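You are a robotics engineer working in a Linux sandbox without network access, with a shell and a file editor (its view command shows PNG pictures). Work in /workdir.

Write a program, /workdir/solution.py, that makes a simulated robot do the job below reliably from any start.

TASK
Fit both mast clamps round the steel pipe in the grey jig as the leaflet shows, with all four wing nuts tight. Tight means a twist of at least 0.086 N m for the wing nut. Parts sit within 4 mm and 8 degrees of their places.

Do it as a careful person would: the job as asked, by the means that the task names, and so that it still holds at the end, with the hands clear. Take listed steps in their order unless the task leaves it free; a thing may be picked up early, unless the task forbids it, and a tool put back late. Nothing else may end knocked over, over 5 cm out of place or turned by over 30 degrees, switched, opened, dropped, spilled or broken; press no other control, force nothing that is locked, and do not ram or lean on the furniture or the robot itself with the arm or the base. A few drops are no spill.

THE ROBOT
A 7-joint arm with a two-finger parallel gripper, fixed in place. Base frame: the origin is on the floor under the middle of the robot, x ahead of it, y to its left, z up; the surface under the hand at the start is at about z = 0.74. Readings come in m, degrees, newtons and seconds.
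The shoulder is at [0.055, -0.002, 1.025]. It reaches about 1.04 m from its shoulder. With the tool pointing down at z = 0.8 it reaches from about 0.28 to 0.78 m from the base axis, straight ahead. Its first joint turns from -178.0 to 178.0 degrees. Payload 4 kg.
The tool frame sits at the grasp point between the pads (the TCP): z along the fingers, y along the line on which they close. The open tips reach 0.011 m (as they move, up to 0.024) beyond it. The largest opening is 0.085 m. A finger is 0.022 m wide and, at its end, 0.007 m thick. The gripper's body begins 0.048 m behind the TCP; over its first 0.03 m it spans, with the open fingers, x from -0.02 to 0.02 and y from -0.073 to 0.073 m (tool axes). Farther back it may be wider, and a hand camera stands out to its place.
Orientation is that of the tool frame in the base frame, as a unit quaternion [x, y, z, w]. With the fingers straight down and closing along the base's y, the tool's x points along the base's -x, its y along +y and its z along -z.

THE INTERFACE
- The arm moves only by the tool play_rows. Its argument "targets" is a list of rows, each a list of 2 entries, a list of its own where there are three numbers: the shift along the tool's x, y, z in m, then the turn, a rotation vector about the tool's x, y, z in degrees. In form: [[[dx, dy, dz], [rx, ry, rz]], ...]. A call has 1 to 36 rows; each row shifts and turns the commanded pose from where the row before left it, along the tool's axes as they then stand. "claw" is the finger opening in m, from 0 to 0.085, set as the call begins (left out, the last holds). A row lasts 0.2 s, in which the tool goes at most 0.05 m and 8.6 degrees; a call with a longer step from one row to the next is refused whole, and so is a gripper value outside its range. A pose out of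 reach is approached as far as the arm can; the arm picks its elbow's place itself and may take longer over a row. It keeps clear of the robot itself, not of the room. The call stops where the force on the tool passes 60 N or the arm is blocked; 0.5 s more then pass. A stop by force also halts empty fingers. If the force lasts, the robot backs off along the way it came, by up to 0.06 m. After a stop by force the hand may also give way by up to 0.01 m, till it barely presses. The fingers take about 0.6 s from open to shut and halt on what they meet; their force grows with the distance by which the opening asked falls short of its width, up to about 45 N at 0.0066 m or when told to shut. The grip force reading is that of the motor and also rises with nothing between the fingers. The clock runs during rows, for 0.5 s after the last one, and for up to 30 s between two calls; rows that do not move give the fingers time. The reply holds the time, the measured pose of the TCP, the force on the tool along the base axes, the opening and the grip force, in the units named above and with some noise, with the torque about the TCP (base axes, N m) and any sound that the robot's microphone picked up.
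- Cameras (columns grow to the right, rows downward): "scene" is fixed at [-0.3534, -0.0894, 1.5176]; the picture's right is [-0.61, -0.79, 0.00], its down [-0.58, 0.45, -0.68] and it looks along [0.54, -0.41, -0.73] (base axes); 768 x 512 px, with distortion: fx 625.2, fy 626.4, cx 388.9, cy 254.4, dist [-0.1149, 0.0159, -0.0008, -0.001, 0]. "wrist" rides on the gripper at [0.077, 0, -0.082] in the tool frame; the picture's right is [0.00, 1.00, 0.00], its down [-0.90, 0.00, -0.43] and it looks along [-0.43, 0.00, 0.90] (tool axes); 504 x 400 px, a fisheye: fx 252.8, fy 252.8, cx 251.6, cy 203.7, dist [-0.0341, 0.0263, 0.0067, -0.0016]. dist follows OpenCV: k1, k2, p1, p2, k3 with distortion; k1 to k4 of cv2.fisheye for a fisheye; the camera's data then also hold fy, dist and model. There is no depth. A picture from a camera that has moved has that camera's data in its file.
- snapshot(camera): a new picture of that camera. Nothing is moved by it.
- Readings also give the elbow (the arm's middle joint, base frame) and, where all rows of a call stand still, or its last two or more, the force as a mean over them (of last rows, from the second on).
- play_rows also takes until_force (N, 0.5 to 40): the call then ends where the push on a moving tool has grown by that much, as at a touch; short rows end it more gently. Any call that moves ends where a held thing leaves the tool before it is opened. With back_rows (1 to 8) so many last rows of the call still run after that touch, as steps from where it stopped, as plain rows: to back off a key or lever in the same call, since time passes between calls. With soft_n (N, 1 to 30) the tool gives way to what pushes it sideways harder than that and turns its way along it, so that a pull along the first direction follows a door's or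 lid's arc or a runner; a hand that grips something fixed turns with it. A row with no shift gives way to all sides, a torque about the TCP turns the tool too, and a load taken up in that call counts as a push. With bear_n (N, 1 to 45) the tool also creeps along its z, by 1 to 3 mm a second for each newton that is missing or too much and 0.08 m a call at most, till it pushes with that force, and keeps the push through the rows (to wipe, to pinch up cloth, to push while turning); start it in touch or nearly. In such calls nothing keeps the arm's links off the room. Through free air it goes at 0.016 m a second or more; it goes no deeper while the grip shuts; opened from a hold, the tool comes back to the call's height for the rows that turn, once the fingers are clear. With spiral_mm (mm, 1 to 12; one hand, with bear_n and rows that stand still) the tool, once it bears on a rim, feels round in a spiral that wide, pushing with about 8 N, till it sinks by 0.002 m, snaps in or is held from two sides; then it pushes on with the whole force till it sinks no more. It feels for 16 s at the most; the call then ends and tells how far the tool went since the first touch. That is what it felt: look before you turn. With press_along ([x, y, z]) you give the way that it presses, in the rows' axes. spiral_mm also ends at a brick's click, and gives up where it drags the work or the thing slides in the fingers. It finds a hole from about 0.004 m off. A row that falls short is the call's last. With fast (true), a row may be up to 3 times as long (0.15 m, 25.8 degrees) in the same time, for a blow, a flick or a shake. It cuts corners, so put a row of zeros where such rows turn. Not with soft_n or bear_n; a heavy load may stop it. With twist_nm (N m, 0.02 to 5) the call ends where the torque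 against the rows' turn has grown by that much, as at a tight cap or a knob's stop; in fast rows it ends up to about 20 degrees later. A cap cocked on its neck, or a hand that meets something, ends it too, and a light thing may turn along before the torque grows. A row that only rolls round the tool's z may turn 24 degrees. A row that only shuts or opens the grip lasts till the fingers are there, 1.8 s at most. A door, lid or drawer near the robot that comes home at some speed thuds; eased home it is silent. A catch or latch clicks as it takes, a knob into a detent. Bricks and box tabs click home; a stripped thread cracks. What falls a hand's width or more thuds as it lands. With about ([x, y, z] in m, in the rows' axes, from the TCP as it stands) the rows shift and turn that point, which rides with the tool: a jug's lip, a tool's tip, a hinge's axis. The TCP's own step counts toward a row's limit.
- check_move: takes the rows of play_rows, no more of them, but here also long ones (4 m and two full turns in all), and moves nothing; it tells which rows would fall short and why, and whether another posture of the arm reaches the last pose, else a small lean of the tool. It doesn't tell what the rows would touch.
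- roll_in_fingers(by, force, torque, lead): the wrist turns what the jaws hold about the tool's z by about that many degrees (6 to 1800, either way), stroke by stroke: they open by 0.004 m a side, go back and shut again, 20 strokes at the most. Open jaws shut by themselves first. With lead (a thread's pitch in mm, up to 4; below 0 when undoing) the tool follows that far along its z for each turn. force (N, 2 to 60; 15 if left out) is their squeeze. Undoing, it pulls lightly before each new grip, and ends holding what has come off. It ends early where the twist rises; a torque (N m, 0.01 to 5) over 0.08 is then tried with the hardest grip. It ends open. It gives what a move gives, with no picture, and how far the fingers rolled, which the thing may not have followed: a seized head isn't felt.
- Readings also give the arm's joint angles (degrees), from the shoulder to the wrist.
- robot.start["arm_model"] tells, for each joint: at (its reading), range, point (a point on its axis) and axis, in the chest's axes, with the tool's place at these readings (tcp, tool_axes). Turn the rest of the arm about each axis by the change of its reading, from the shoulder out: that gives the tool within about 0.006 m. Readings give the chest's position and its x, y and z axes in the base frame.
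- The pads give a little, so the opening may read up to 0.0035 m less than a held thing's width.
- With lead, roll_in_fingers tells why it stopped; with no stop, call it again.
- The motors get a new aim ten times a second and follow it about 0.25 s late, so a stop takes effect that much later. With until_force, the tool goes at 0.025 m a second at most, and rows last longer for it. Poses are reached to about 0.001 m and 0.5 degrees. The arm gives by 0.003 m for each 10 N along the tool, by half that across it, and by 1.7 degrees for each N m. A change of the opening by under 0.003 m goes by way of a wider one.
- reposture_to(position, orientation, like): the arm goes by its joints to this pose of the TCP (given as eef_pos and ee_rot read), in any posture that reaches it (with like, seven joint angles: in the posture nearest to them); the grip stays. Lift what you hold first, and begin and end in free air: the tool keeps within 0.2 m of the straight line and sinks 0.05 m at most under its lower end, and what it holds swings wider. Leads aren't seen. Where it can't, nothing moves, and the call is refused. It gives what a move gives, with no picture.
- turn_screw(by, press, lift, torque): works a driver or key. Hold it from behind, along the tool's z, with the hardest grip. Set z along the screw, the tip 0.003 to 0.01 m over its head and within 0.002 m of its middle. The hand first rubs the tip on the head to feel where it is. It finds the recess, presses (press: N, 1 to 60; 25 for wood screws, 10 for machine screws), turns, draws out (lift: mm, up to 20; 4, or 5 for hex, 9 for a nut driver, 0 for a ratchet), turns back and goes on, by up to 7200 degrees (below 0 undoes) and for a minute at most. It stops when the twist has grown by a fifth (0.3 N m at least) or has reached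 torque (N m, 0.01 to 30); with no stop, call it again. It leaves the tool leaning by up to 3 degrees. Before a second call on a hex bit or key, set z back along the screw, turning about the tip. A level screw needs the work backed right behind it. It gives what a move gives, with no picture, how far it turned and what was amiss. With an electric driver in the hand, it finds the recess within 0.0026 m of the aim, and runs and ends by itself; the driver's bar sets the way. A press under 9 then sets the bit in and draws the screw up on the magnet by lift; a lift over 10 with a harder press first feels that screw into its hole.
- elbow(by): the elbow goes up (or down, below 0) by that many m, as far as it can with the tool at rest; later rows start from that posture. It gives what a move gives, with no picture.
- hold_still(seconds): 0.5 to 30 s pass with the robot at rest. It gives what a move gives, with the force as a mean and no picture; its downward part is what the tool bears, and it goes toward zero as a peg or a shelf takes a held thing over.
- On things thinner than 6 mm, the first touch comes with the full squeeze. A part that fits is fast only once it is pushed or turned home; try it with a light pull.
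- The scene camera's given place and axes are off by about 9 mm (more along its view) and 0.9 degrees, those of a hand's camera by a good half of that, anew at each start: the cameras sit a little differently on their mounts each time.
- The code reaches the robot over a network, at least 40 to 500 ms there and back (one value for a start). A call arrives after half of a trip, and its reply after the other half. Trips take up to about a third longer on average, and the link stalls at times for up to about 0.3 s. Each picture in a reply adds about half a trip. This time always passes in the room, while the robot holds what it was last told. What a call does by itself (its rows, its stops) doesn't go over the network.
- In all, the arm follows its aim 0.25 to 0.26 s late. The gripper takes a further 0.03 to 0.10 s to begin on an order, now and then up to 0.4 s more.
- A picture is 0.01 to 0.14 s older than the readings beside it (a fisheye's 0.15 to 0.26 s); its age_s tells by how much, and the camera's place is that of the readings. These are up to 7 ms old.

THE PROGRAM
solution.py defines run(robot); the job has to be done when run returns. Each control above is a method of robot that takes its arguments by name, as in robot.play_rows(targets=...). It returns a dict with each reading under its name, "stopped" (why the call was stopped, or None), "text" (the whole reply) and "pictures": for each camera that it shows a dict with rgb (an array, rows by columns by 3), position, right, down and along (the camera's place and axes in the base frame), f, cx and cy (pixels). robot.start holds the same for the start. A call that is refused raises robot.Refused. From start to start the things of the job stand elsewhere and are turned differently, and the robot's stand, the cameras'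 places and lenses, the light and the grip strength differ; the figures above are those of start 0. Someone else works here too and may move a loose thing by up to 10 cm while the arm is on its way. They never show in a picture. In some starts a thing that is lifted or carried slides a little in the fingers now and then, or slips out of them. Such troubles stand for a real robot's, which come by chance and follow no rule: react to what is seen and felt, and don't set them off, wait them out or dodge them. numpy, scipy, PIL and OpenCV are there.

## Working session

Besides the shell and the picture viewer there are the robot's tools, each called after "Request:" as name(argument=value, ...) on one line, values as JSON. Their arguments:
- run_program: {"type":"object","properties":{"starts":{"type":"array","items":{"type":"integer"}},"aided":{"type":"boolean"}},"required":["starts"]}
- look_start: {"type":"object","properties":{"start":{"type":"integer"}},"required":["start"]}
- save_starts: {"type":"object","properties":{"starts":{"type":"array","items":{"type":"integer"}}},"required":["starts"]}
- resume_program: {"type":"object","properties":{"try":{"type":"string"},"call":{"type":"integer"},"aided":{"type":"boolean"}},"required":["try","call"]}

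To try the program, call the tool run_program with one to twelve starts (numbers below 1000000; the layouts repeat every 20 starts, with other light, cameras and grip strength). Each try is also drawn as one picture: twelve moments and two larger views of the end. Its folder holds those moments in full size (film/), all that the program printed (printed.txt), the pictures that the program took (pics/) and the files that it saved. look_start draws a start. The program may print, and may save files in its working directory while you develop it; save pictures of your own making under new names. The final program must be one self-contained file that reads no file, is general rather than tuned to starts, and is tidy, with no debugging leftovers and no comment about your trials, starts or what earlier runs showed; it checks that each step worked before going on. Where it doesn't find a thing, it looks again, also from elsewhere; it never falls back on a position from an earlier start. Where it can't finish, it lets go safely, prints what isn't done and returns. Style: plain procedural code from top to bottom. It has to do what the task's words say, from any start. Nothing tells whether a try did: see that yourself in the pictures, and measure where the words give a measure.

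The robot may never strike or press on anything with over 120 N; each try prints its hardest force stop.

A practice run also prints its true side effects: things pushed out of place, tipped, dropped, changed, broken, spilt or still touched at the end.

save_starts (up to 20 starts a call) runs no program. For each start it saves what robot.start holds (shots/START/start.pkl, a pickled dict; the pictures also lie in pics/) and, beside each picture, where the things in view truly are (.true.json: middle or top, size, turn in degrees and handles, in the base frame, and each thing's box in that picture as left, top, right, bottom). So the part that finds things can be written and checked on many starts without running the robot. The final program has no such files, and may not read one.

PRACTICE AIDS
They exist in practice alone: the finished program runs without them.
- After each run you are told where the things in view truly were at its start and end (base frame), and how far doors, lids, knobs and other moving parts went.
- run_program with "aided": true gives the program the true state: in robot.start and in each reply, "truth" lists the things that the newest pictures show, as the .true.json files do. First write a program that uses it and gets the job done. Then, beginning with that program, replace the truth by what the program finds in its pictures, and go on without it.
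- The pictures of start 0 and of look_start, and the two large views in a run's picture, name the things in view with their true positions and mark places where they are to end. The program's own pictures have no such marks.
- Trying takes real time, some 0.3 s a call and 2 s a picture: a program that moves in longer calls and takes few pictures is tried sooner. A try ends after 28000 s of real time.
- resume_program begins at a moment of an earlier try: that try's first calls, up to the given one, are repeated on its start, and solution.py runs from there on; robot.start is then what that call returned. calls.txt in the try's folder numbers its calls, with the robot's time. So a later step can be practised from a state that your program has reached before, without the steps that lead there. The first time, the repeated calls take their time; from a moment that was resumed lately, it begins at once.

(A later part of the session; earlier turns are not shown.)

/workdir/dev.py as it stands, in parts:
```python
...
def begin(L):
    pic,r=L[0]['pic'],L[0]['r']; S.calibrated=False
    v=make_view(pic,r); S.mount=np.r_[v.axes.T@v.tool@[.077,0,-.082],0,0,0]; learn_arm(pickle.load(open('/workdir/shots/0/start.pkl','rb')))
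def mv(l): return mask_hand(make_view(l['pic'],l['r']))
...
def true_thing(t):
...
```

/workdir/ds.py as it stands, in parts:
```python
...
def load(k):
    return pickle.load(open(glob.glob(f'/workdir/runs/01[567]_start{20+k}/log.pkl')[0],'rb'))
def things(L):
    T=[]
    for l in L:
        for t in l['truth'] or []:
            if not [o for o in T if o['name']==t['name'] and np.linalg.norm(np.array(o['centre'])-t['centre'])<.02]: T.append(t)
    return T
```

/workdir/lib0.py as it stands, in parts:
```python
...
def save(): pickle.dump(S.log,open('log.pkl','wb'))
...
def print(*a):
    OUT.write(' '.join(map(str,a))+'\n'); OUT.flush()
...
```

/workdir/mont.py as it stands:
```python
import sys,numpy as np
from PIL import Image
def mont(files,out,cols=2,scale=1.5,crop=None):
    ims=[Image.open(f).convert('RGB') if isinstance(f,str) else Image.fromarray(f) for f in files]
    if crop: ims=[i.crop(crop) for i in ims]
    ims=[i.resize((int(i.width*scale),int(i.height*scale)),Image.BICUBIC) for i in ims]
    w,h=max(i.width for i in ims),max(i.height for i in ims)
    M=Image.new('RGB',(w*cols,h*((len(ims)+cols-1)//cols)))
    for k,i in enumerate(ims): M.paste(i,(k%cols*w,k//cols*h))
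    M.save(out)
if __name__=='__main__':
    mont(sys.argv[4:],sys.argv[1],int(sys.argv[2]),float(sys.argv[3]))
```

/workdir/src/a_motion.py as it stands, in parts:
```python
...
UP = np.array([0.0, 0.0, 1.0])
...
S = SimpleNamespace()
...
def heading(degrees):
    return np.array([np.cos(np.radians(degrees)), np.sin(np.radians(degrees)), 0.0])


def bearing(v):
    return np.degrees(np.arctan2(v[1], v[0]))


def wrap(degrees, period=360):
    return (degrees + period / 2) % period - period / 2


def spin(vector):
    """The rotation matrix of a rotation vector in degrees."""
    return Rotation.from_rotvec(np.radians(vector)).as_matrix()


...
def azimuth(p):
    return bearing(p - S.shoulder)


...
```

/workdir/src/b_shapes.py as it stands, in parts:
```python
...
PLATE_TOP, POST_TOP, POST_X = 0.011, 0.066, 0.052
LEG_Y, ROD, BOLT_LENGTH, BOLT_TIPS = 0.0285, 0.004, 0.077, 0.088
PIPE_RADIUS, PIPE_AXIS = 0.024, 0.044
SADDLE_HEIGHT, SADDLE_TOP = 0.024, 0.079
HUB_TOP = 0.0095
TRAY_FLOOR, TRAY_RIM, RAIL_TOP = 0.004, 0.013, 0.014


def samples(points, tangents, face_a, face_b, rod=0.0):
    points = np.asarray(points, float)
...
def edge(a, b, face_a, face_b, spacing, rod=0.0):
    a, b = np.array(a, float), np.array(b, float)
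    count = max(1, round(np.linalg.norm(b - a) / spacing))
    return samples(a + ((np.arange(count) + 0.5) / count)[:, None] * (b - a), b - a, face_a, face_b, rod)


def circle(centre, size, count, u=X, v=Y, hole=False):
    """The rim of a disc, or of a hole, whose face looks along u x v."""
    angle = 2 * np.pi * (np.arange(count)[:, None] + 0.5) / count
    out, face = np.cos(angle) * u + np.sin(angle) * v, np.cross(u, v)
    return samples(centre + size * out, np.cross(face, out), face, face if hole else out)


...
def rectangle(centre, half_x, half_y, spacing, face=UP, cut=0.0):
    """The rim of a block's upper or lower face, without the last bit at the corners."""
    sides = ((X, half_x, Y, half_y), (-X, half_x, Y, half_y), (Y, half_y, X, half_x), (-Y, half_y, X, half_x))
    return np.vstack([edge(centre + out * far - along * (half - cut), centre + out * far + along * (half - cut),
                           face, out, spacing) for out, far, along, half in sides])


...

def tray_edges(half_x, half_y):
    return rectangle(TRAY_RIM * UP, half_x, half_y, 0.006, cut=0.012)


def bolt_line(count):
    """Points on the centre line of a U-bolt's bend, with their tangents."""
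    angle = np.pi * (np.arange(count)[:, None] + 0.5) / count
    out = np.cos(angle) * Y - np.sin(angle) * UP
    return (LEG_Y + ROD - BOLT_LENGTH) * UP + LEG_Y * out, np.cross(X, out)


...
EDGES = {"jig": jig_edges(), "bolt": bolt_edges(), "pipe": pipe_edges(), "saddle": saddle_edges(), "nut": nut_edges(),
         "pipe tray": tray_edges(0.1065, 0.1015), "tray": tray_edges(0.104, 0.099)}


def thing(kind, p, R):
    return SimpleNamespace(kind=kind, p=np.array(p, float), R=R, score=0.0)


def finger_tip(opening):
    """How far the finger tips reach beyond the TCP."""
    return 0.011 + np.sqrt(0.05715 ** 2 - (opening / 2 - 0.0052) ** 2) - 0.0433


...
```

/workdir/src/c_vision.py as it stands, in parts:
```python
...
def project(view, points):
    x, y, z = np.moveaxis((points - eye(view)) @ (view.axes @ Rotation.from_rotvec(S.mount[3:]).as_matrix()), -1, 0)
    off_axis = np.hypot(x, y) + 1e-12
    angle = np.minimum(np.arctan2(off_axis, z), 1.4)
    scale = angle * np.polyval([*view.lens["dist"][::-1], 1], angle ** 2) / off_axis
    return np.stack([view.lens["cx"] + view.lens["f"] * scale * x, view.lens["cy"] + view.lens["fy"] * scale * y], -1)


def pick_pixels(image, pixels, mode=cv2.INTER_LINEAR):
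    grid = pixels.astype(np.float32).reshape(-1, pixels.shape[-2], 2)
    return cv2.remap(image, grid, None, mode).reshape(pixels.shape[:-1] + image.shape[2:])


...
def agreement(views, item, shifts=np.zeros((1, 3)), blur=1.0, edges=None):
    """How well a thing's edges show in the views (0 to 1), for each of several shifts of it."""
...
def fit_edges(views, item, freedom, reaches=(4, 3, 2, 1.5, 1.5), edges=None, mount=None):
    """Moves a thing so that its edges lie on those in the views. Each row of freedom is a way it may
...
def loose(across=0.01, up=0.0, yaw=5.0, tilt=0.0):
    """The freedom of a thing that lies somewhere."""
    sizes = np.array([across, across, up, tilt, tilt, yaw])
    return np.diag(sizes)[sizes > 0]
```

```bash
cd /workdir && cat dev.py ds.py src/dbg.py src/collect.py
```

```text
import glob,os
_src=''.join(open(f).read() for f in sorted(glob.glob('/workdir/src/[a-z]_*.py')))
exec(compile(_src,'solution_parts','exec'))
from ds import *
from mont import mont
np.set_printoptions(suppress=True,precision=2,linewidth=180)
def note(*a): pass
def keep(*a): pass
def log(*a): pass
def begin(L):
    pic,r=L[0]['pic'],L[0]['r']; S.calibrated=False
    v=make_view(pic,r); S.mount=np.r_[v.axes.T@v.tool@[.077,0,-.082],0,0,0]; learn_arm(pickle.load(open('/workdir/shots/0/start.pkl','rb')))
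def mv(l): return mask_hand(make_view(l['pic'],l['r']))
def draw(view,items,scale=3,size=None,edges=None):
    im=cv2.resize(view.lens['rgb'],None,fx=scale,fy=scale,interpolation=cv2.INTER_CUBIC).copy()
    for it in items:
        px=outline(view,it,EDGES[it.kind] if edges is None else edges)[1]
        for q in (px+.5)*scale-.5: cv2.circle(im,tuple(np.round(q).astype(int)),1,(0,255,255),-1)
    if size:
        c=np.round(px.mean(0)*scale).astype(int); im=np.pad(im,((size,size),(size,size),(0,0))); c=np.clip(c,0,[504*scale,400*scale]); im=im[c[1]+size//2:c[1]+size//2+size,c[0]+size//2:c[0]+size//2+size]
    return im
def true_thing(t):
    c=np.array(t['centre']); n=t['name']; y=t['yaw']
    if 'jig' in n: return thing('jig',[c[0],c[1],.74],spin(y*UP))
    if n=='wing nut': return thing('nut',c-.0095*UP,spin(y*UP))
    if n=='pipe saddle': return thing('saddle',c+.012*UP,spin((y+90)*UP))
    if n=='short steel pipe': return thing('pipe',c,spin(y*UP))
    if n=='u-bolt': z=-heading(y); return thing('bolt',c+.0385*z,np.column_stack([UP,np.cross(z,UP),z]))
    if 'tray' in n: return thing('pipe tray' if 'pipe' in n else 'tray',[c[0],c[1],.74],spin(y*UP))
import pickle,glob,numpy as np
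def load(k):
    return pickle.load(open(glob.glob(f'/workdir/runs/01[567]_start{20+k}/log.pkl')[0],'rb'))
def things(L):
    T=[]
    for l in L:
        for t in l['truth'] or []:
            if not [o for o in T if o['name']==t['name'] and np.linalg.norm(np.array(o['centre'])-t['centre'])<.02]: T.append(t)
    return T

import pickle as _pickle, time as _time
_OUT = open('out.txt', 'w')
LOG = []
def log(*a):
    with np.printoptions(precision=4, suppress=True, linewidth=200):
        _OUT.write(' '.join(map(str, a)) + '\n'); _OUT.flush()
def note(*a):
    r = S.reply; p, R = measured()
    extra = ' | '.join(l for l in r['text'].split('\n') if l.split(':')[0] not in ('time_s','eef_pos','ee_rot','ft_force','torque','opening','finger_force','joint angles','elbow','chest position','chest axes',"joints allow a turn about the tool's z of"))
    log('   ', r['time_s'], *a, r['eef_pos'], 'e', ((p - S.p) * 1e3).round(1), turn_between(S.R, R).round(1), 'F', r['ft_force'], r['torque'], 'op', r['opening'], 'q', np.round(r['joint angles']).astype(int), np.round(posture(p, R), 2), extra)

CAM=np.array([0.077,0,-0.082])
def snap(name,cam='wrist',**k):
    s=S.robot.snapshot(camera=cam); LOG.append(dict(name=name,pic=s['pictures'][cam],r={k:v for k,v in S.reply.items() if k!='pictures'},truth=s.get('truth'),**k))
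    for t in s.get('truth') or []:
        old=[o for o in S.T if o['name']==t['name'] and np.linalg.norm(np.array(o['centre'])-t['centre'])<.02]
        if not old: S.T.append(t); log('thing',S.reply['time_s'],t)
def goto(p,R,name,**k):
    z=max(S.p[2],p[2],0.9)
    a=drawn_in(np.r_[S.p[:2],z],S.R); b=drawn_in(np.r_[p[:2],z],R)
    P=line(S.p,S.R,a,S.R) if z-S.p[2]>.01 else []
    P+=arc(a if P else S.p,S.R,b,R)
    if np.linalg.norm(b-p)>.002: P+=line(b,R,p,R)
    log('goto',name,follow(P+P[-1:]*2)); snap(name,**k)
def run(robot):
    S.robot=robot; S.reply=robot.start; S.p,S.R=measured(); learn_arm(robot.start); S.T=[]
    for c in ('wrist','scene'): LOG.append(dict(name='start',pic=robot.start['pictures'][c],r={k:v for k,v in S.reply.items() if k!='pictures'},truth=robot.start['truth']))
    note('start'); raise_elbow(); snap('scene','scene')
    for t in robot.start['truth']:
        if not [o for o in S.T if o['name']==t['name'] and o['centre']==t['centre']]: S.T.append(t)
    J=[t for t in S.T if 'jig' in t['name']][0]; c=np.array(J['centre']); a0=azimuth(c)
    for da in (30,0,-28,-50):
        R=pointing_down(a0+da,35,a0+da+180); p=S.shoulder+.47*heading(a0+da); p[2]=1.02
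        goto(p,R,'survey')
    c[2]=.75
    for tw,lean,to,h in ((-150,0,0,.2),(-60,25,None,.2),(-60,25,180,.16),(30,0,0,.15),(30,30,90,.2),(120,25,None,.16),(150,0,0,.24),(150,25,-90,.2)):
        yaw=a0+tw; R=pointing_down(yaw,lean,yaw if to is None else a0+to)
        look=R@np.array([-.2,0,.98]); p=drawn_in(c-look*h/-look[2]-R@CAM,R); p[2]=max(p[2],.85)
        if reachable(p,R): goto(p,R,'jig')
    leaf=[t for t in S.T if 'leaf' in t['name']]
    for t in sorted([t for t in S.T if t['name'] in('wing nut','pipe saddle','u-bolt','short steel pipe')],key=lambda t:azimuth(np.array(t['centre']))):
        c=np.array(t['centre']); a=azimuth(c)
        for k,(tw,h) in enumerate(((0,.2),(np.random.default_rng(int(c[0]*1e3)%999).choice([-90,-40,40,90]),.15))):
            if k and t['name']=='short steel pipe': continue
            for lean in (0,10,20,30):
                R=pointing_down(a+tw,lean,a+180); p=c+h*UP-R@CAM
                if reachable(p,R): break
            p=drawn_in(p,R)
            if leaf:
                n=heading(leaf[0]['yaw']+90); n*=np.sign(n@(np.array(leaf[0]['centre'])-S.shoulder))
                for _ in range(20):
                    q=[(x-leaf[0]['centre']) for x in (p,p+R@CAM,p+R@[0,.05,-.07],p+R@[0,-.05,-.07])]
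                    if any(v@n>-.09+v[2]*.3 and abs(v@np.cross(n,UP))<.26 for v in q): p=p-.01*n
            if reachable(p,R): goto(p,R,t['name'],thing=t)
    _pickle.dump(LOG,open('log.pkl','wb'))
```

View /workdir/start0/pics/000_scene.png

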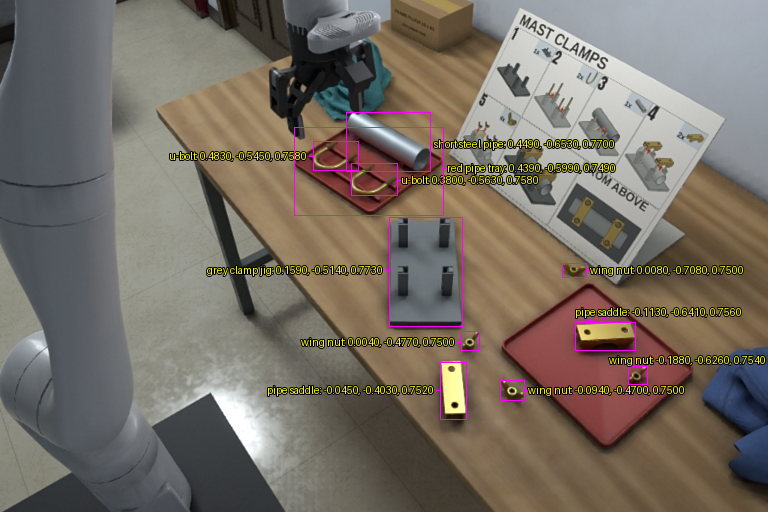

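```bash
cd /workdir && cat mont.py && cat > t9.py <<'E'
from dev import *
ims=[]
for k in (0,5,11):
    L=load(k)
    ims+= [l['pic']['rgb'] for l in L if l['name']=='survey']
import PIL.Image as I
I.fromarray(np.vstack([np.hstack(ims[i:i+4]) for i in (0,4,8)])).save('pics/a.png')
for t in things(load(0)): print(t)
E
python t9.py
```

```text
import sys,numpy as np
from PIL import Image
def mont(files,out,cols=2,scale=1.5,crop=None):
    ims=[Image.open(f).convert('RGB') if isinstance(f,str) else Image.fromarray(f) for f in files]
    if crop: ims=[i.crop(crop) for i in ims]
    ims=[i.resize((int(i.width*scale),int(i.height*scale)),Image.BICUBIC) for i in ims]
    w,h=max(i.width for i in ims),max(i.height for i in ims)
    M=Image.new('RGB',(w*cols,h*((len(ims)+cols-1)//cols)))
    for k,i in enumerate(ims): M.paste(i,(k%cols*w,k//cols*h))
    M.save(out)
if __name__=='__main__':
    mont(sys.argv[4:],sys.argv[1],int(sys.argv[2]),float(sys.argv[3]))
{'name': 'grey clamp jig', 'centre': [0.159, -0.514, 0.773], 'size': [0.22, 0.11, 0.066], 'yaw': 143.0, 'tilt': 0, 'foot_top_z': [0.74, 0.806]}
{'name': 'short steel pipe', 'centre': [0.449, -0.653, 0.77], 'size': [0.18, 0.048, 0.048], 'yaw': -170.0, 'tilt': 8, 'foot_top_z': [0.743, 0.797]}
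{'name': 'u-bolt', 'centre': [0.483, -0.545, 0.758], 'size': [0.008, 0.066, 0.077], 'yaw': 100.0, 'tilt': 90, 'foot_top_z': [0.754, 0.762]}
{'name': 'pipe saddle', 'centre': [-0.113, -0.641, 0.756], 'size': [0.028, 0.082, 0.024], 'yaw': -34.0, 'tilt': 0, 'foot_top_z': [0.744, 0.768]}
{'name': 'u-bolt', 'centre': [0.38, -0.563, 0.758], 'size': [0.008, 0.066, 0.077], 'yaw': 100.0, 'tilt': 90, 'foot_top_z': [0.754, 0.762]}
{'name': 'pipe saddle', 'centre': [-0.045, -0.403, 0.752], 'size': [0.028, 0.082, 0.024], 'yaw': 54.0, 'tilt': 0, 'foot_top_z': [0.74, 0.764]}
{'name': 'wing nut', 'centre': [0.004, -0.477, 0.75], 'size': [0.038, 0.016, 0.019], 'yaw': 99.0, 'tilt': 0, 'foot_top_z': [0.74, 0.759]}
{'name': 'wing nut', 'centre': [-0.094, -0.47, 0.75], 'size': [0.038, 0.016, 0.019], 'yaw': 13.0, 'tilt': 0, 'foot_top_z': [0.74, 0.759]}
{'name': 'wing nut', 'centre': [0.008, -0.708, 0.75], 'size': [0.038, 0.016, 0.019], 'yaw': -143.0, 'tilt': 0, 'foot_top_z': [0.74, 0.759]}
{'name': 'wing nut', 'centre': [-0.188, -0.626, 0.754], 'size': [0.038, 0.016, 0.019], 'yaw': -93.0, 'tilt': 0, 'foot_top_z': [0.744, 0.763]}
{'name': 'red saddle tray', 'centre': [-0.13, -0.608, 0.746], 'size': [0.21, 0.2, 0.013], 'yaw': 180.0, 'tilt': 0, 'foot_top_z': [0.74, 0.753]}
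{'name': 'red pipe tray', 'centre': [0.439, -0.599, 0.749], 'size': [0.215, 0.205, 0.018], 'yaw': -170.0, 'tilt': 0, 'foot_top_z': [0.74, 0.758]}
{'name': 'mast clamps leaflet', 'centre': [0.155, -0.838, 0.873], 'size': [0.42, 0.193, 0.265], 'yaw': 180.0, 'tilt': 0, 'foot_top_z': [0.74, 1.005]}
{'name': 'blue shorts', 'centre': [-0.359, -0.732, 0.772], 'corners': [[-0.269, -0.811, 0.743], [-0.271, -0.675, 0.745], [-0.435, -0.661, 0.755], [-0.408, -0.837, 0.753]], 'top_z': 0.855}
{'name': 'teal t-shirt', 'centre': [0.669, -0.727, 0.777], 'corners': [[0.714, -0.643, 0.744], [0.598, -0.623, 0.745], [0.59, -0.749, 0.748], [0.722, -0.833, 0.746]], 'top_z': 0.864}
```

View /workdir/pics/a.png

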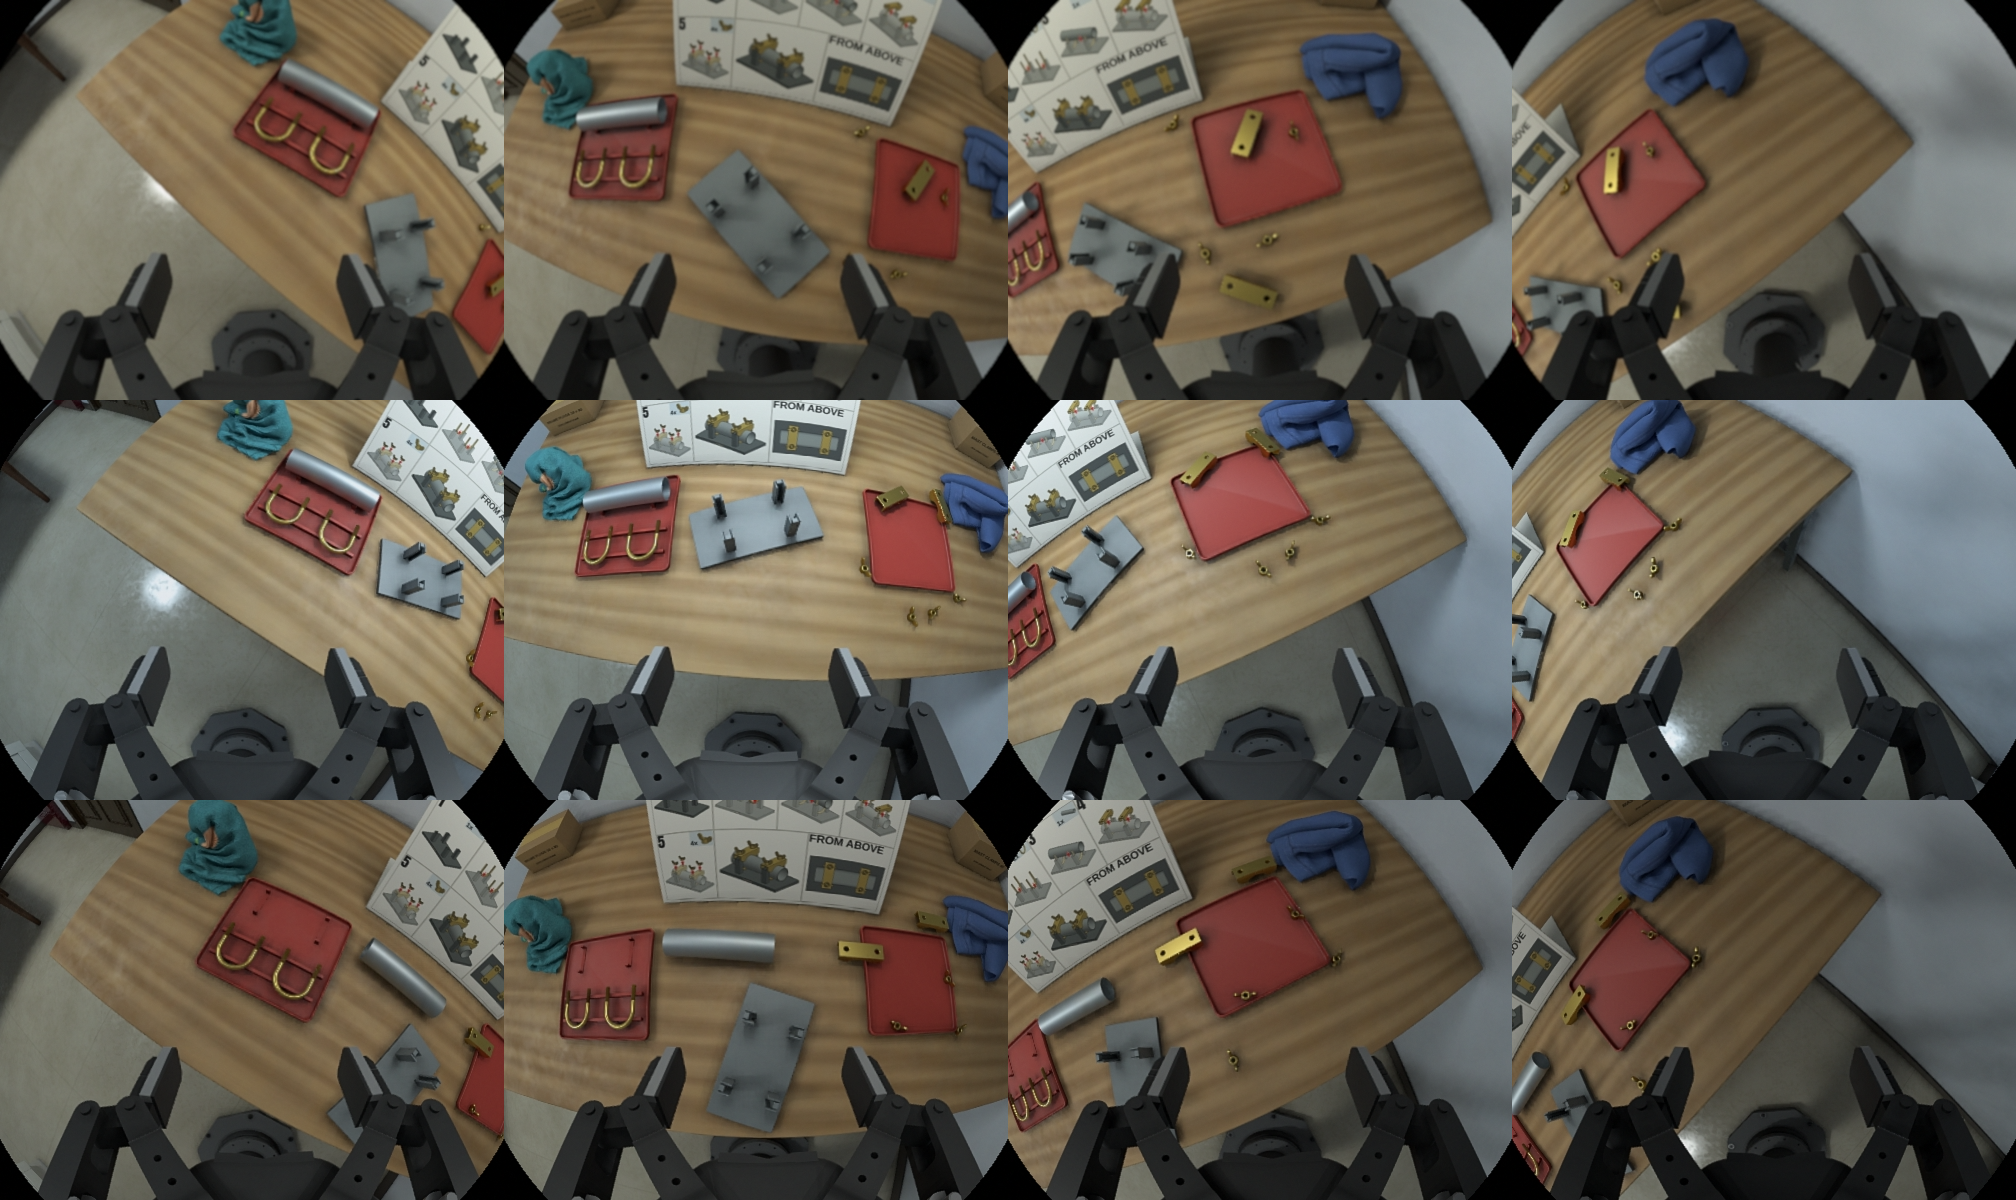

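```bash
cd /workdir && python - <<'E'
s=open('src/b_shapes.py').read()
s=s.replace('''def tray_edges(half_x, half_y):
    return rectangle(TRAY_RIM * UP, half_x, half_y, 0.006, cut=0.012)
''','''def leaflet_edges():
    """Origin on the table under its middle, y away from the robot."""
    corners = LEAFLET_FOOT + np.array([[-0.21], [0.21]]) * X
    rise = LEAFLET_RIDGE - LEAFLET_FOOT
    return np.vstack([edge(*corners, UP, -Y, 0.01)] + [edge(c, c + 0.8 * rise, UP, -Y, 0.01) for c in corners])
''')
s=s.replace('''TRAY_FLOOR, TRAY_RIM, RAIL_TOP = 0.004, 0.013, 0.014
''','''TRAY_FLOOR, TRAY_RIM, RAIL_TOP = 0.004, 0.013, 0.014
TRAY_HALF = {"tray": (0.1055, 0.1), "pipe tray": (0.1078, 0.102)}
LEAFLET_FOOT, LEAFLET_RIDGE = np.array([0, -0.093, 0.0]), np.array([0, 0.05, 0.265])
''')
s=s.replace('''         "pipe tray": tray_edges(0.1065, 0.1015), "tray": tray_edges(0.104, 0.099)}
''','''         "leaflet": leaflet_edges(),
         **{kind: rectangle(0.011 * UP, *half, 0.006, cut=0.012) for kind, half in TRAY_HALF.items()}}


def block(low, high, spacing):
    """Points on the faces of a block."""
    axes = [np.linspace(a, b, int(np.ceil(abs(b - a) / spacing)) + 1) for a, b in zip(low, high)]
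    points = np.array(list(product(*axes)))
    return points[((points == low) | (points == high)).any(1)]


def tube(middles, tangents, size, count):
    """Points round a centre line that lies in the plane of y and z."""
    angle = 2 * np.pi * np.arange(count)[:, None, None] / count
    return (middles + size * (np.cos(angle) * X + np.sin(angle) * np.cross(X, tangents))).reshape(-1, 3)


def solids():
    """For each kind of thing, points on its surface."""
    posts = [block((x * POST_X - 0.0083, y * 0.026, PLATE_TOP), (x * POST_X + 0.0083, y * 0.0415, POST_TOP), 0.004)
             for x, y in product((1, -1), repeat=2)]
    legs = [y * LEG_Y * Y - depth * UP for y in (1, -1) for depth in np.linspace(0, 0.044, 13)]
    saddle = block((-0.041, -0.014, -SADDLE_HEIGHT), (0.041, 0.014, 0), 0.004)
    arch = np.interp(abs(saddle[:, 0]), [0, 0.012, 0.02, 0.031, 0.041], [-0.012, -0.015, -0.025, -0.025, -0.016])
    wings = block((-0.019, -0.0015, 0.003), (0.019, 0.0015, 0.019), 0.003)
    wings = wings[(abs(wings[:, 0]) > 0.006 + 0.6 * (wings[:, 2] - 0.01)) & (abs(wings[:, 0]) < 0.008 + wings[:, 2])]
    hub = [circle(z * UP, size, 16)[:, :3] for z, size in ((0, 0.008), (0.005, 0.0072), (HUB_TOP, 0.0064))]
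    slope = np.linspace(LEAFLET_FOOT, LEAFLET_RIDGE, 30) + np.linspace(-0.21, 0.21, 43)[:, None, None] * X
    shapes = {"jig": [block((-0.11, -0.055, 0), (0.11, 0.055, PLATE_TOP), 0.006)] + posts,
              "bolt": [tube(*bolt_line(24), ROD, 8), tube(np.array(legs), UP, ROD, 8)],
              "pipe": [circle(x * X, PIPE_RADIUS, 30, Y, UP)[:, :3] for x in np.linspace(-0.09, 0.09, 37)],
              "saddle": [saddle[saddle[:, 2] >= arch]], "nut": [wings] + hub, "leaflet": [slope.reshape(-1, 3)]}
    for kind, (x, y) in TRAY_HALF.items():
        shapes[kind] = [rectangle(z * UP, x - inset, y - inset, 0.003)[:, :3]
                        for z, inset in product((0.007, TRAY_RIM), (0, 0.003))]
        shapes[kind].append(block((-x, -y, TRAY_FLOOR), (x, y, TRAY_FLOOR), 0.008))
    shapes["pipe tray"] += [block((-0.095, y - 0.002, RAIL_TOP), (0.095, y + 0.002, RAIL_TOP), 0.004) for y in (0.0225, 0.0655)]
    return {kind: np.vstack(parts) for kind, parts in shapes.items()}


SOLID = solids()
''')
s=s.replace('''def finger_tip(opening):''','''def body(item):
    return item.p + SOLID[item.kind] @ item.R.T


def finger_tip(opening):''')
open('src/b_shapes.py','w').write(s)
E
cat > t10.py <<'E'
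from dev import *
M=pickle.load(open('mounts.pkl','rb'))
print({k:len(v) for k,v in SOLID.items()})
ims=[]
for k in (0,5,11,14,7,18):
    L=load(k); begin(L); S.mount=M[k][0]; S.calibrated=True
    V=[mv(l) for l in L if l['name']=='survey']
    c=np.vstack([v.colour[v.free>0] for v in V]); c=c[(c[:,2]>.15)&(c[:,1]>0)&(c[:,1]<.45)]
    wood=np.median(c,0); print(k,wood)
    v=V[1 if k%2 else 2]
    dl,rg,gb=np.moveaxis(cv2.GaussianBlur(v.colour,(0,0),.8)-wood,-1,0)
    cloth=(rg<-.5)|(gb<-.6)
    brass=np.clip((gb+.33*np.maximum(rg,0)-.04)/.16,0,1)*(rg<.3)*~cloth
    red=np.clip((rg-.2)/.15,0,1)
    grey=np.clip((-(rg+gb)-.2)/.15,0,1)*~cloth
    ims+=[v.lens['rgb'],(np.dstack([np.maximum(red,brass),np.maximum(brass,cloth),grey])*255*v.free[...,None]).astype(np.uint8)]
mont(ims,'pics/a.png',4,1)
E
python t10.py
```

```text
{'jig': 2808, 'bolt': 400, 'pipe': 1110, 'saddle': 456, 'nut': 152, 'leaflet': 1290, 'tray': 1808, 'pipe tray': 2154}
0 [4.62 0.17 0.33]
5 [4.89 0.11 0.25]
11 [4.5  0.16 0.3 ]
14 [4.71 0.16 0.29]
7 [4.65 0.18 0.29]
18 [4.71 0.2  0.28]
```

View /workdir/pics/a.png

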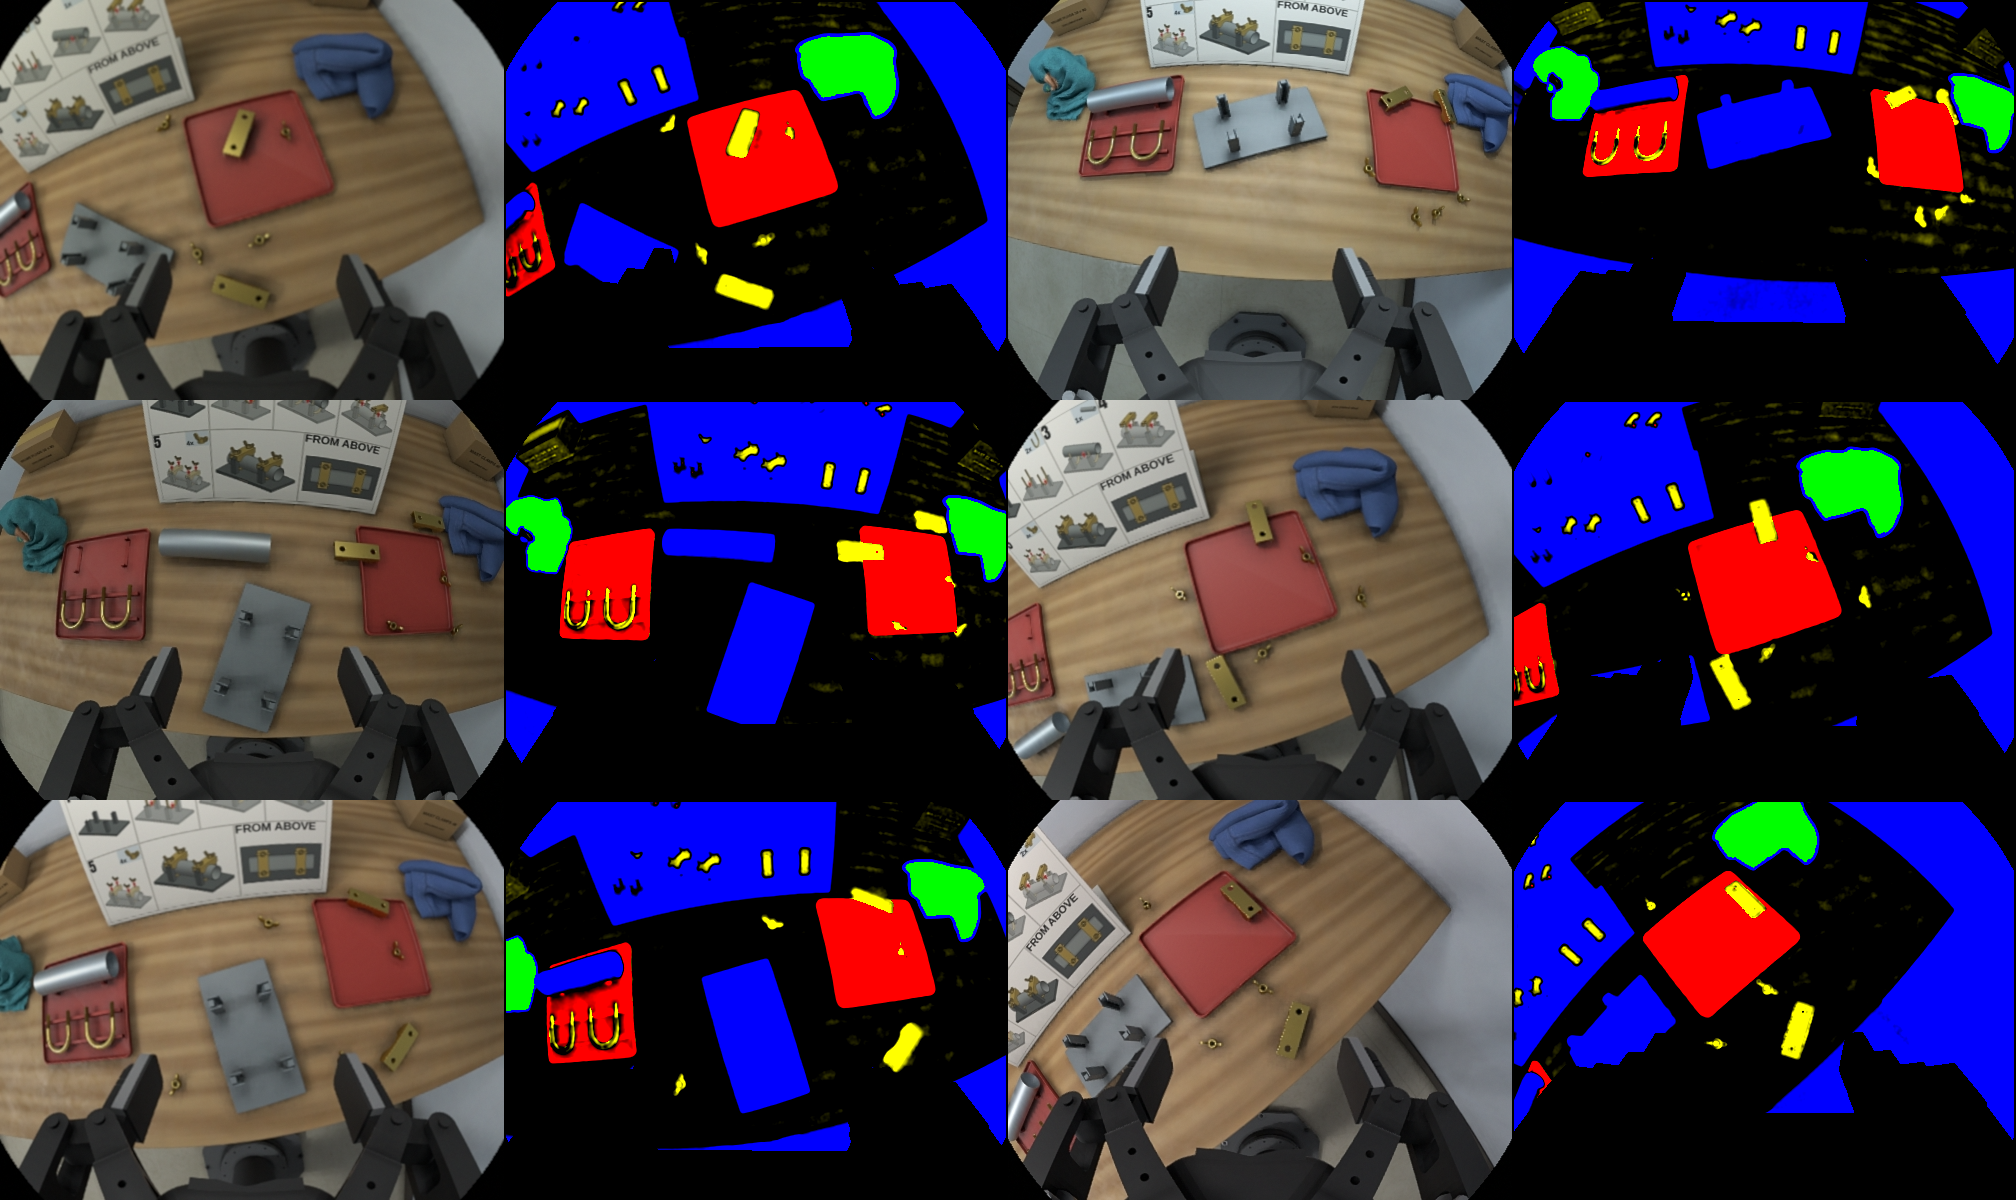

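```bash
cd /workdir && cat > src/d_find.py <<'E'


# ---------------------------------------------------------------- finding things

# For each kind: its colour, the map's cell size, the turn after which it looks the same, the least score to believe.
LOOKS = {"jig": ("grey", 0.005, 180, 0.4), "leaflet": ("grey", 0.008, 360, 0.3),
         "tray": ("red", 0.005, 180, 0.3), "pipe tray": ("red", 0.005, 180, 0.3),
         "pipe": ("grey", 0.004, 180, 0.3), "bolt": ("brass", 0.002, 360, 0.35),
         "saddle": ("brass", 0.003, 180, 0.35), "nut": ("brass", 0.002, 180, 0.25)}
# The ways a part can lie, the usual one first.
RESTS = {"bolt": [spin(90 * Y)], "saddle": [np.eye(3), spin(90 * X), spin(180 * X)], "nut": [np.eye(3)]}


def learn_wood(views):
    colours = np.vstack([view.colour[view.free > 0] for view in views])
    S.wood = np.median(colours[(colours[:, 2] > 0.15) & (colours[:, 1] > 0) & (colours[:, 1] < 0.45)], axis=0)


def stuff(view, name):
    """How much each pixel looks like brass, red, grey, cloth or bare wood (0 to 1)."""
    _, red, yellow = np.moveaxis(cv2.GaussianBlur(view.colour, (0, 0), 0.8) - S.wood, -1, 0)
    cloth = (red < -0.5) | (yellow < -0.6)
    measure = {"brass": (yellow + 0.33 * np.maximum(red, 0) - 0.05) / 0.15 - 9 * cloth, "red": (red - 0.2) / 0.15,
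               "grey": -(red + yellow + 0.2) / 0.15 - 99 * cloth, "cloth": 1.0 * cloth,
               "wood": (0.2 - np.hypot(red, yellow)) / 0.05}[name]
    return np.clip(measure, 0, 1).astype(np.float32)


def covered(view, items):
    """The pixels that these things cover."""
    mask = np.zeros(view.free.shape, np.uint8)
    for item in items:
        points = body(item)
        size = {"leaflet": 0.009, "pipe": 0.005, "jig": 0.006}.get(item.kind, 0.004)
        sizes = size * view.lens["f"] / np.linalg.norm(points - eye(view), axis=1)
        for pixel, size in zip(np.round(project(view, points)).astype(int).tolist(), np.ceil(sizes).astype(int).tolist()):
            cv2.circle(mask, pixel, size, 1, -1)
    return mask


def table_grid(centre, half, cell, z):
    steps = np.arange(-half, half + cell / 2, cell)
    x, y = np.meshgrid(centre[0] + steps, centre[1] + steps)
    return np.dstack([x, y, np.full_like(x, z)])


def mosaic(views, images, grid):
    """The images merged into one map from above; also where anything of it was seen."""
    total, weights = 0, 1e-9
    for view, image in zip(views, images):
        pixels, ray = project(view, grid), eye(view) - grid
        weight = pick_pixels(view.free, pixels, cv2.INTER_NEAREST) * (ray[..., 2] / (ray ** 2).sum(-1)) ** 4
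        total, weights = total + weight * pick_pixels(image, pixels), weights + weight
    return (total / weights).astype(np.float32), weights > 1e-3


def footprint(points, cell):
    """A pattern that answers to a patch of this shape with nothing like it round about."""
    ring = 3
    half = int(np.abs(points[:, :2]).max() / cell) + ring + 2
    inside = np.zeros((2 * half + 1, 2 * half + 1), np.uint8)
    inside[tuple(np.round(points[:, 1::-1] / cell).astype(int).T + half)] = 1
    inside = cv2.morphologyEx(inside, cv2.MORPH_CLOSE, np.ones((3, 3), np.uint8))
    around = cv2.dilate(inside, np.ones((2 * ring + 1, 2 * ring + 1), np.uint8)) - inside
    return (inside / inside.sum() - around / around.sum()).astype(np.float32)


def ground(points):
    """The height of what the trays and the jig's plate offer to stand on under these points."""
    height = np.full(len(points), S.table)
    for item in S.things:
        x, y, _ = np.abs((points - item.p) @ item.R).T
        if item.kind in TRAY_HALF:
            height[(x < TRAY_HALF[item.kind][0]) & (y < TRAY_HALF[item.kind][1])] = S.table + TRAY_FLOOR
        if item.kind == "jig":
            height[(x < 0.11) & (y < 0.055)] = S.table + PLATE_TOP
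    return height


def guesses(views, images, kind, lie, centre, half, count):
    """The likeliest poses of a thing that lies this way, judged by its colour alone."""
    _, cell, period, _ = LOOKS[kind]
    points = SOLID[kind] @ lie.T
    height = -points[:, 2].min()
    if kind == "leaflet":
        points = points[points[:, 2] < 0.07]
    seen_at = {"bolt": 0.016, "pipe": 0.026, "saddle": 0.018, "nut": 0.011}.get(kind, 0.008)
    grid = table_grid(centre, half, cell, S.table + seen_at)
    plan, _ = mosaic(views, images, grid)
    yaws = np.arange(0, period, 6 if cell > 0.003 else 12)
    scores = np.array([cv2.filter2D(plan, -1, footprint(points @ spin(yaw * UP).T, cell), borderType=cv2.BORDER_CONSTANT)
                       for yaw in yaws])
    best = scores.max(0) * (np.linalg.norm((grid - S.shoulder)[..., :2], axis=2) < 1.05)
    peaks = np.argwhere((best == ndimage.maximum_filter(best, 11)) & (best > 0.12))
    found = []
    for row, column in sorted(peaks, key=lambda at: -best[tuple(at)])[:count]:
        p = grid[row, column].copy()
        p[2] = ground(p[None])[0] + height
        found.append(thing(kind, p, spin(yaws[scores[:, row, column].argmax()] * UP) @ lie))
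    return found


def sharpen(views, item):
    """From a rough pose of a thing to the one where its edges match best."""
    across, yaws, heights, freedom = {
        "leaflet": (np.arange(-0.08, 0.081, 0.005)[:, None] * X, (-3, 0, 3), [0], loose(0.02, 0, 4)),
        "nut": (None, range(-90, 90, 15), (0, 0.003), loose(0.004, 0.002, 10, 2)),
        "saddle": (None, (-6, 0, 6), (0, 0.005), loose(0.005, 0.005, 8, 8)),
        "bolt": (None, (-6, 0, 6), (0, 0.005, 0.01), loose(0.005, 0.004, 8, 2)),
        "pipe": (None, (0,), (0, 0.003), loose(0.008, 0.003, 6, 1))}.get(item.kind, (None, (0,), [0], loose(0.01, 0, 5)))
    steps = np.arange(-0.006, 0.0061, 0.002)
    if across is None:
        shifts = np.array(list(product(steps, steps, heights)))
    else:
        shifts = np.vstack([(across + 3 * step * Y) @ item.R.T for step in steps])
    trials = []
    for yaw in yaws:
        trial = thing(item.kind, item.p, spin(yaw * UP) @ item.R)
        scores = agreement(views, trial, shifts, 2.0)
        trial.p, trial.score = trial.p + shifts[scores.argmax()], scores.max()
        trials.append(trial)
    reaches = (3, 2, 1.5, 1.5) if item.kind in ("nut", "bolt") else (8, 6, 4, 3, 2, 1.5)
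    trials = [fit_edges(views, trial, freedom, reaches) for trial in sorted(trials, key=lambda t: -t.score)[:2]]
    return max(trials, key=lambda t: t.score)


def fill(views, images, item):
    """How much of a thing's body shows its colour in the views."""
    pixels = [project(view, body(item)) for view in views]
    seen = np.array([pick_pixels(view.free, at, cv2.INTER_NEAREST) for view, at in zip(views, pixels)])
    return (seen * np.array([pick_pixels(image, at) for image, at in zip(images, pixels)])).sum() / (seen.sum() + 20)


def best_views(views, p, count=3):
    """The views that show a place from nearest by."""
    def merit(view):
        around = p + 0.015 * np.array([X, -X, Y, -Y])
        return pick_pixels(view.free, project(view, around), cv2.INTER_NEAREST).mean() / np.linalg.norm(eye(view) - p)
    ranked = sorted(views, key=merit, reverse=True)[:count]
    return [view for view in ranked if merit(view) >= 0.6 * merit(ranked[0])]


def find(views, kind, count=1, centre=None, half=None, besides=(), lies=1):
    """Up to count things of a kind that the views show round a place, other than those besides."""
    colour, _, _, least = LOOKS[kind]
    if centre is None:
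        centre, half = S.shoulder + 0.5 * heading(S.middle), 0.75
    for view in views:
        view.image = stuff(view, colour) * (1 - covered(view, besides))
    trials = []
    for lie in RESTS.get(kind, [np.eye(3)])[:lies]:
        for guess in guesses(views, [view.image for view in views], kind, lie, centre, half, 2 * count + 2):
            near = best_views(views, guess.p, 4 if kind == "leaflet" else 3)
            item = sharpen(near, guess)
            item.fill = fill(near, [view.image for view in near], item)
            item.merit = item.score * np.sqrt(item.fill)
            trials.append(item)
    found = []
    for item in sorted(trials, key=lambda t: -t.merit):
        apart = {"nut": 0.012, "bolt": 0.03, "saddle": 0.025}.get(kind, 0.1)
        if item.merit > least and all(np.linalg.norm(middle(item) - middle(other)) > apart for other in found):
            found.append(item)
    S.trials = trials
    return found[:count]


def middle(item):
    return body(item).mean(0)
E
cat > t11.py <<'E'
from dev import *
import sys,time
M=pickle.load(open('mounts.pkl','rb'))
for k in map(int,sys.argv[1:]):
    L=load(k); begin(L); S.table=.74; S.things=[]; T=things(L); t0=time.time()
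    TT=[true_thing(t) for t in T]; TT=[t for t in TT if t]
    lf=[t for t in T if 'leaf' in t['name']][0]; c=np.array(lf['centre']); c[2]=.74; n=heading(lf['yaw']+90); n*=np.sign(n@(c-S.shoulder)); TT.append(thing('leaflet',c,spin((bearing(n)-90)*UP)))
    S.middle=azimuth([t for t in TT if t.kind=='jig'][0].p)
    def rep(kind,F,n):
        s=''
        for f in F:
            t=min([t for t in TT if t.kind==kind or 'tray' in kind and 'tray' in t.kind],key=lambda t:np.linalg.norm(t.p-f.p))
            ax=2 if kind=='bolt' else 0
            s+=' %.0f/%.0f(%.2f)'%(np.linalg.norm(t.p-f.p)*1e3,wrap(bearing(f.R[:,ax])-bearing(t.R[:,ax]),90 if 'tray' in kind else 180),f.merit)
        rest=[t.merit for t in S.trials if all(np.linalg.norm(middle(t)-middle(f))>.02 for f in F)]
        return ' | '+kind[:4]+s+(' MISS' if len(F)<n else '')+' ~%.2f'%max(rest+[0])
    V=[mv(l) for l in L if l['name']=='survey']; learn_wood(V)
    o=str(k)
    F=find(V,'leaflet'); o+=rep('leaflet',F,1); o+=rep('jig',find(V,'jig',besides=F),1)
    S.mount=M[k][0]; S.calibrated=True; V=[mv(l) for l in L if l['name'] in('survey',)]
    S.things=[]
    for kind,n in (('leaflet',1),('jig',1),('tray',2),('pipe',1),('saddle',2),('bolt',2),('nut',4)):
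        F=find(V,kind,n,besides=[t for t in S.things if 'tray' not in t.kind and (t.kind=='leaflet' or LOOKS[t.kind][0]==LOOKS[kind][0])]); o+=rep(kind,F,n); S.things+=F
    print(o,'%.0fs'%(time.time()-t0),flush=True)
E
(OMP_NUM_THREADS=1 python t11.py 0 1 2 3 4 > o1.txt 2>&1 & OMP_NUM_THREADS=1 python t11.py 5 6 7 8 9 > o2.txt 2>&1; wait; cat o1.txt o2.txt)
```

```text
Traceback (most recent call last):
  File "/workdir/t11.py", line 6, in <module>
    TT=[true_thing(t) for t in T]; TT=[t for t in TT if t]
        ~~~~~~~~~~^^^
  File "/workdir/dev.py", line 23, in true_thing
    c=np.array(t['centre']); n=t['name']; y=t['yaw']
                                            ~^^^^^^^
KeyError: 'yaw'
Traceback (most recent call last):
  File "/workdir/t11.py", line 6, in <module>
    TT=[true_thing(t) for t in T]; TT=[t for t in TT if t]
        ~~~~~~~~~~^^^
  File "/workdir/dev.py", line 23, in true_thing
    c=np.array(t['centre']); n=t['name']; y=t['yaw']
                                            ~^^^^^^^
KeyError: 'yaw'
```

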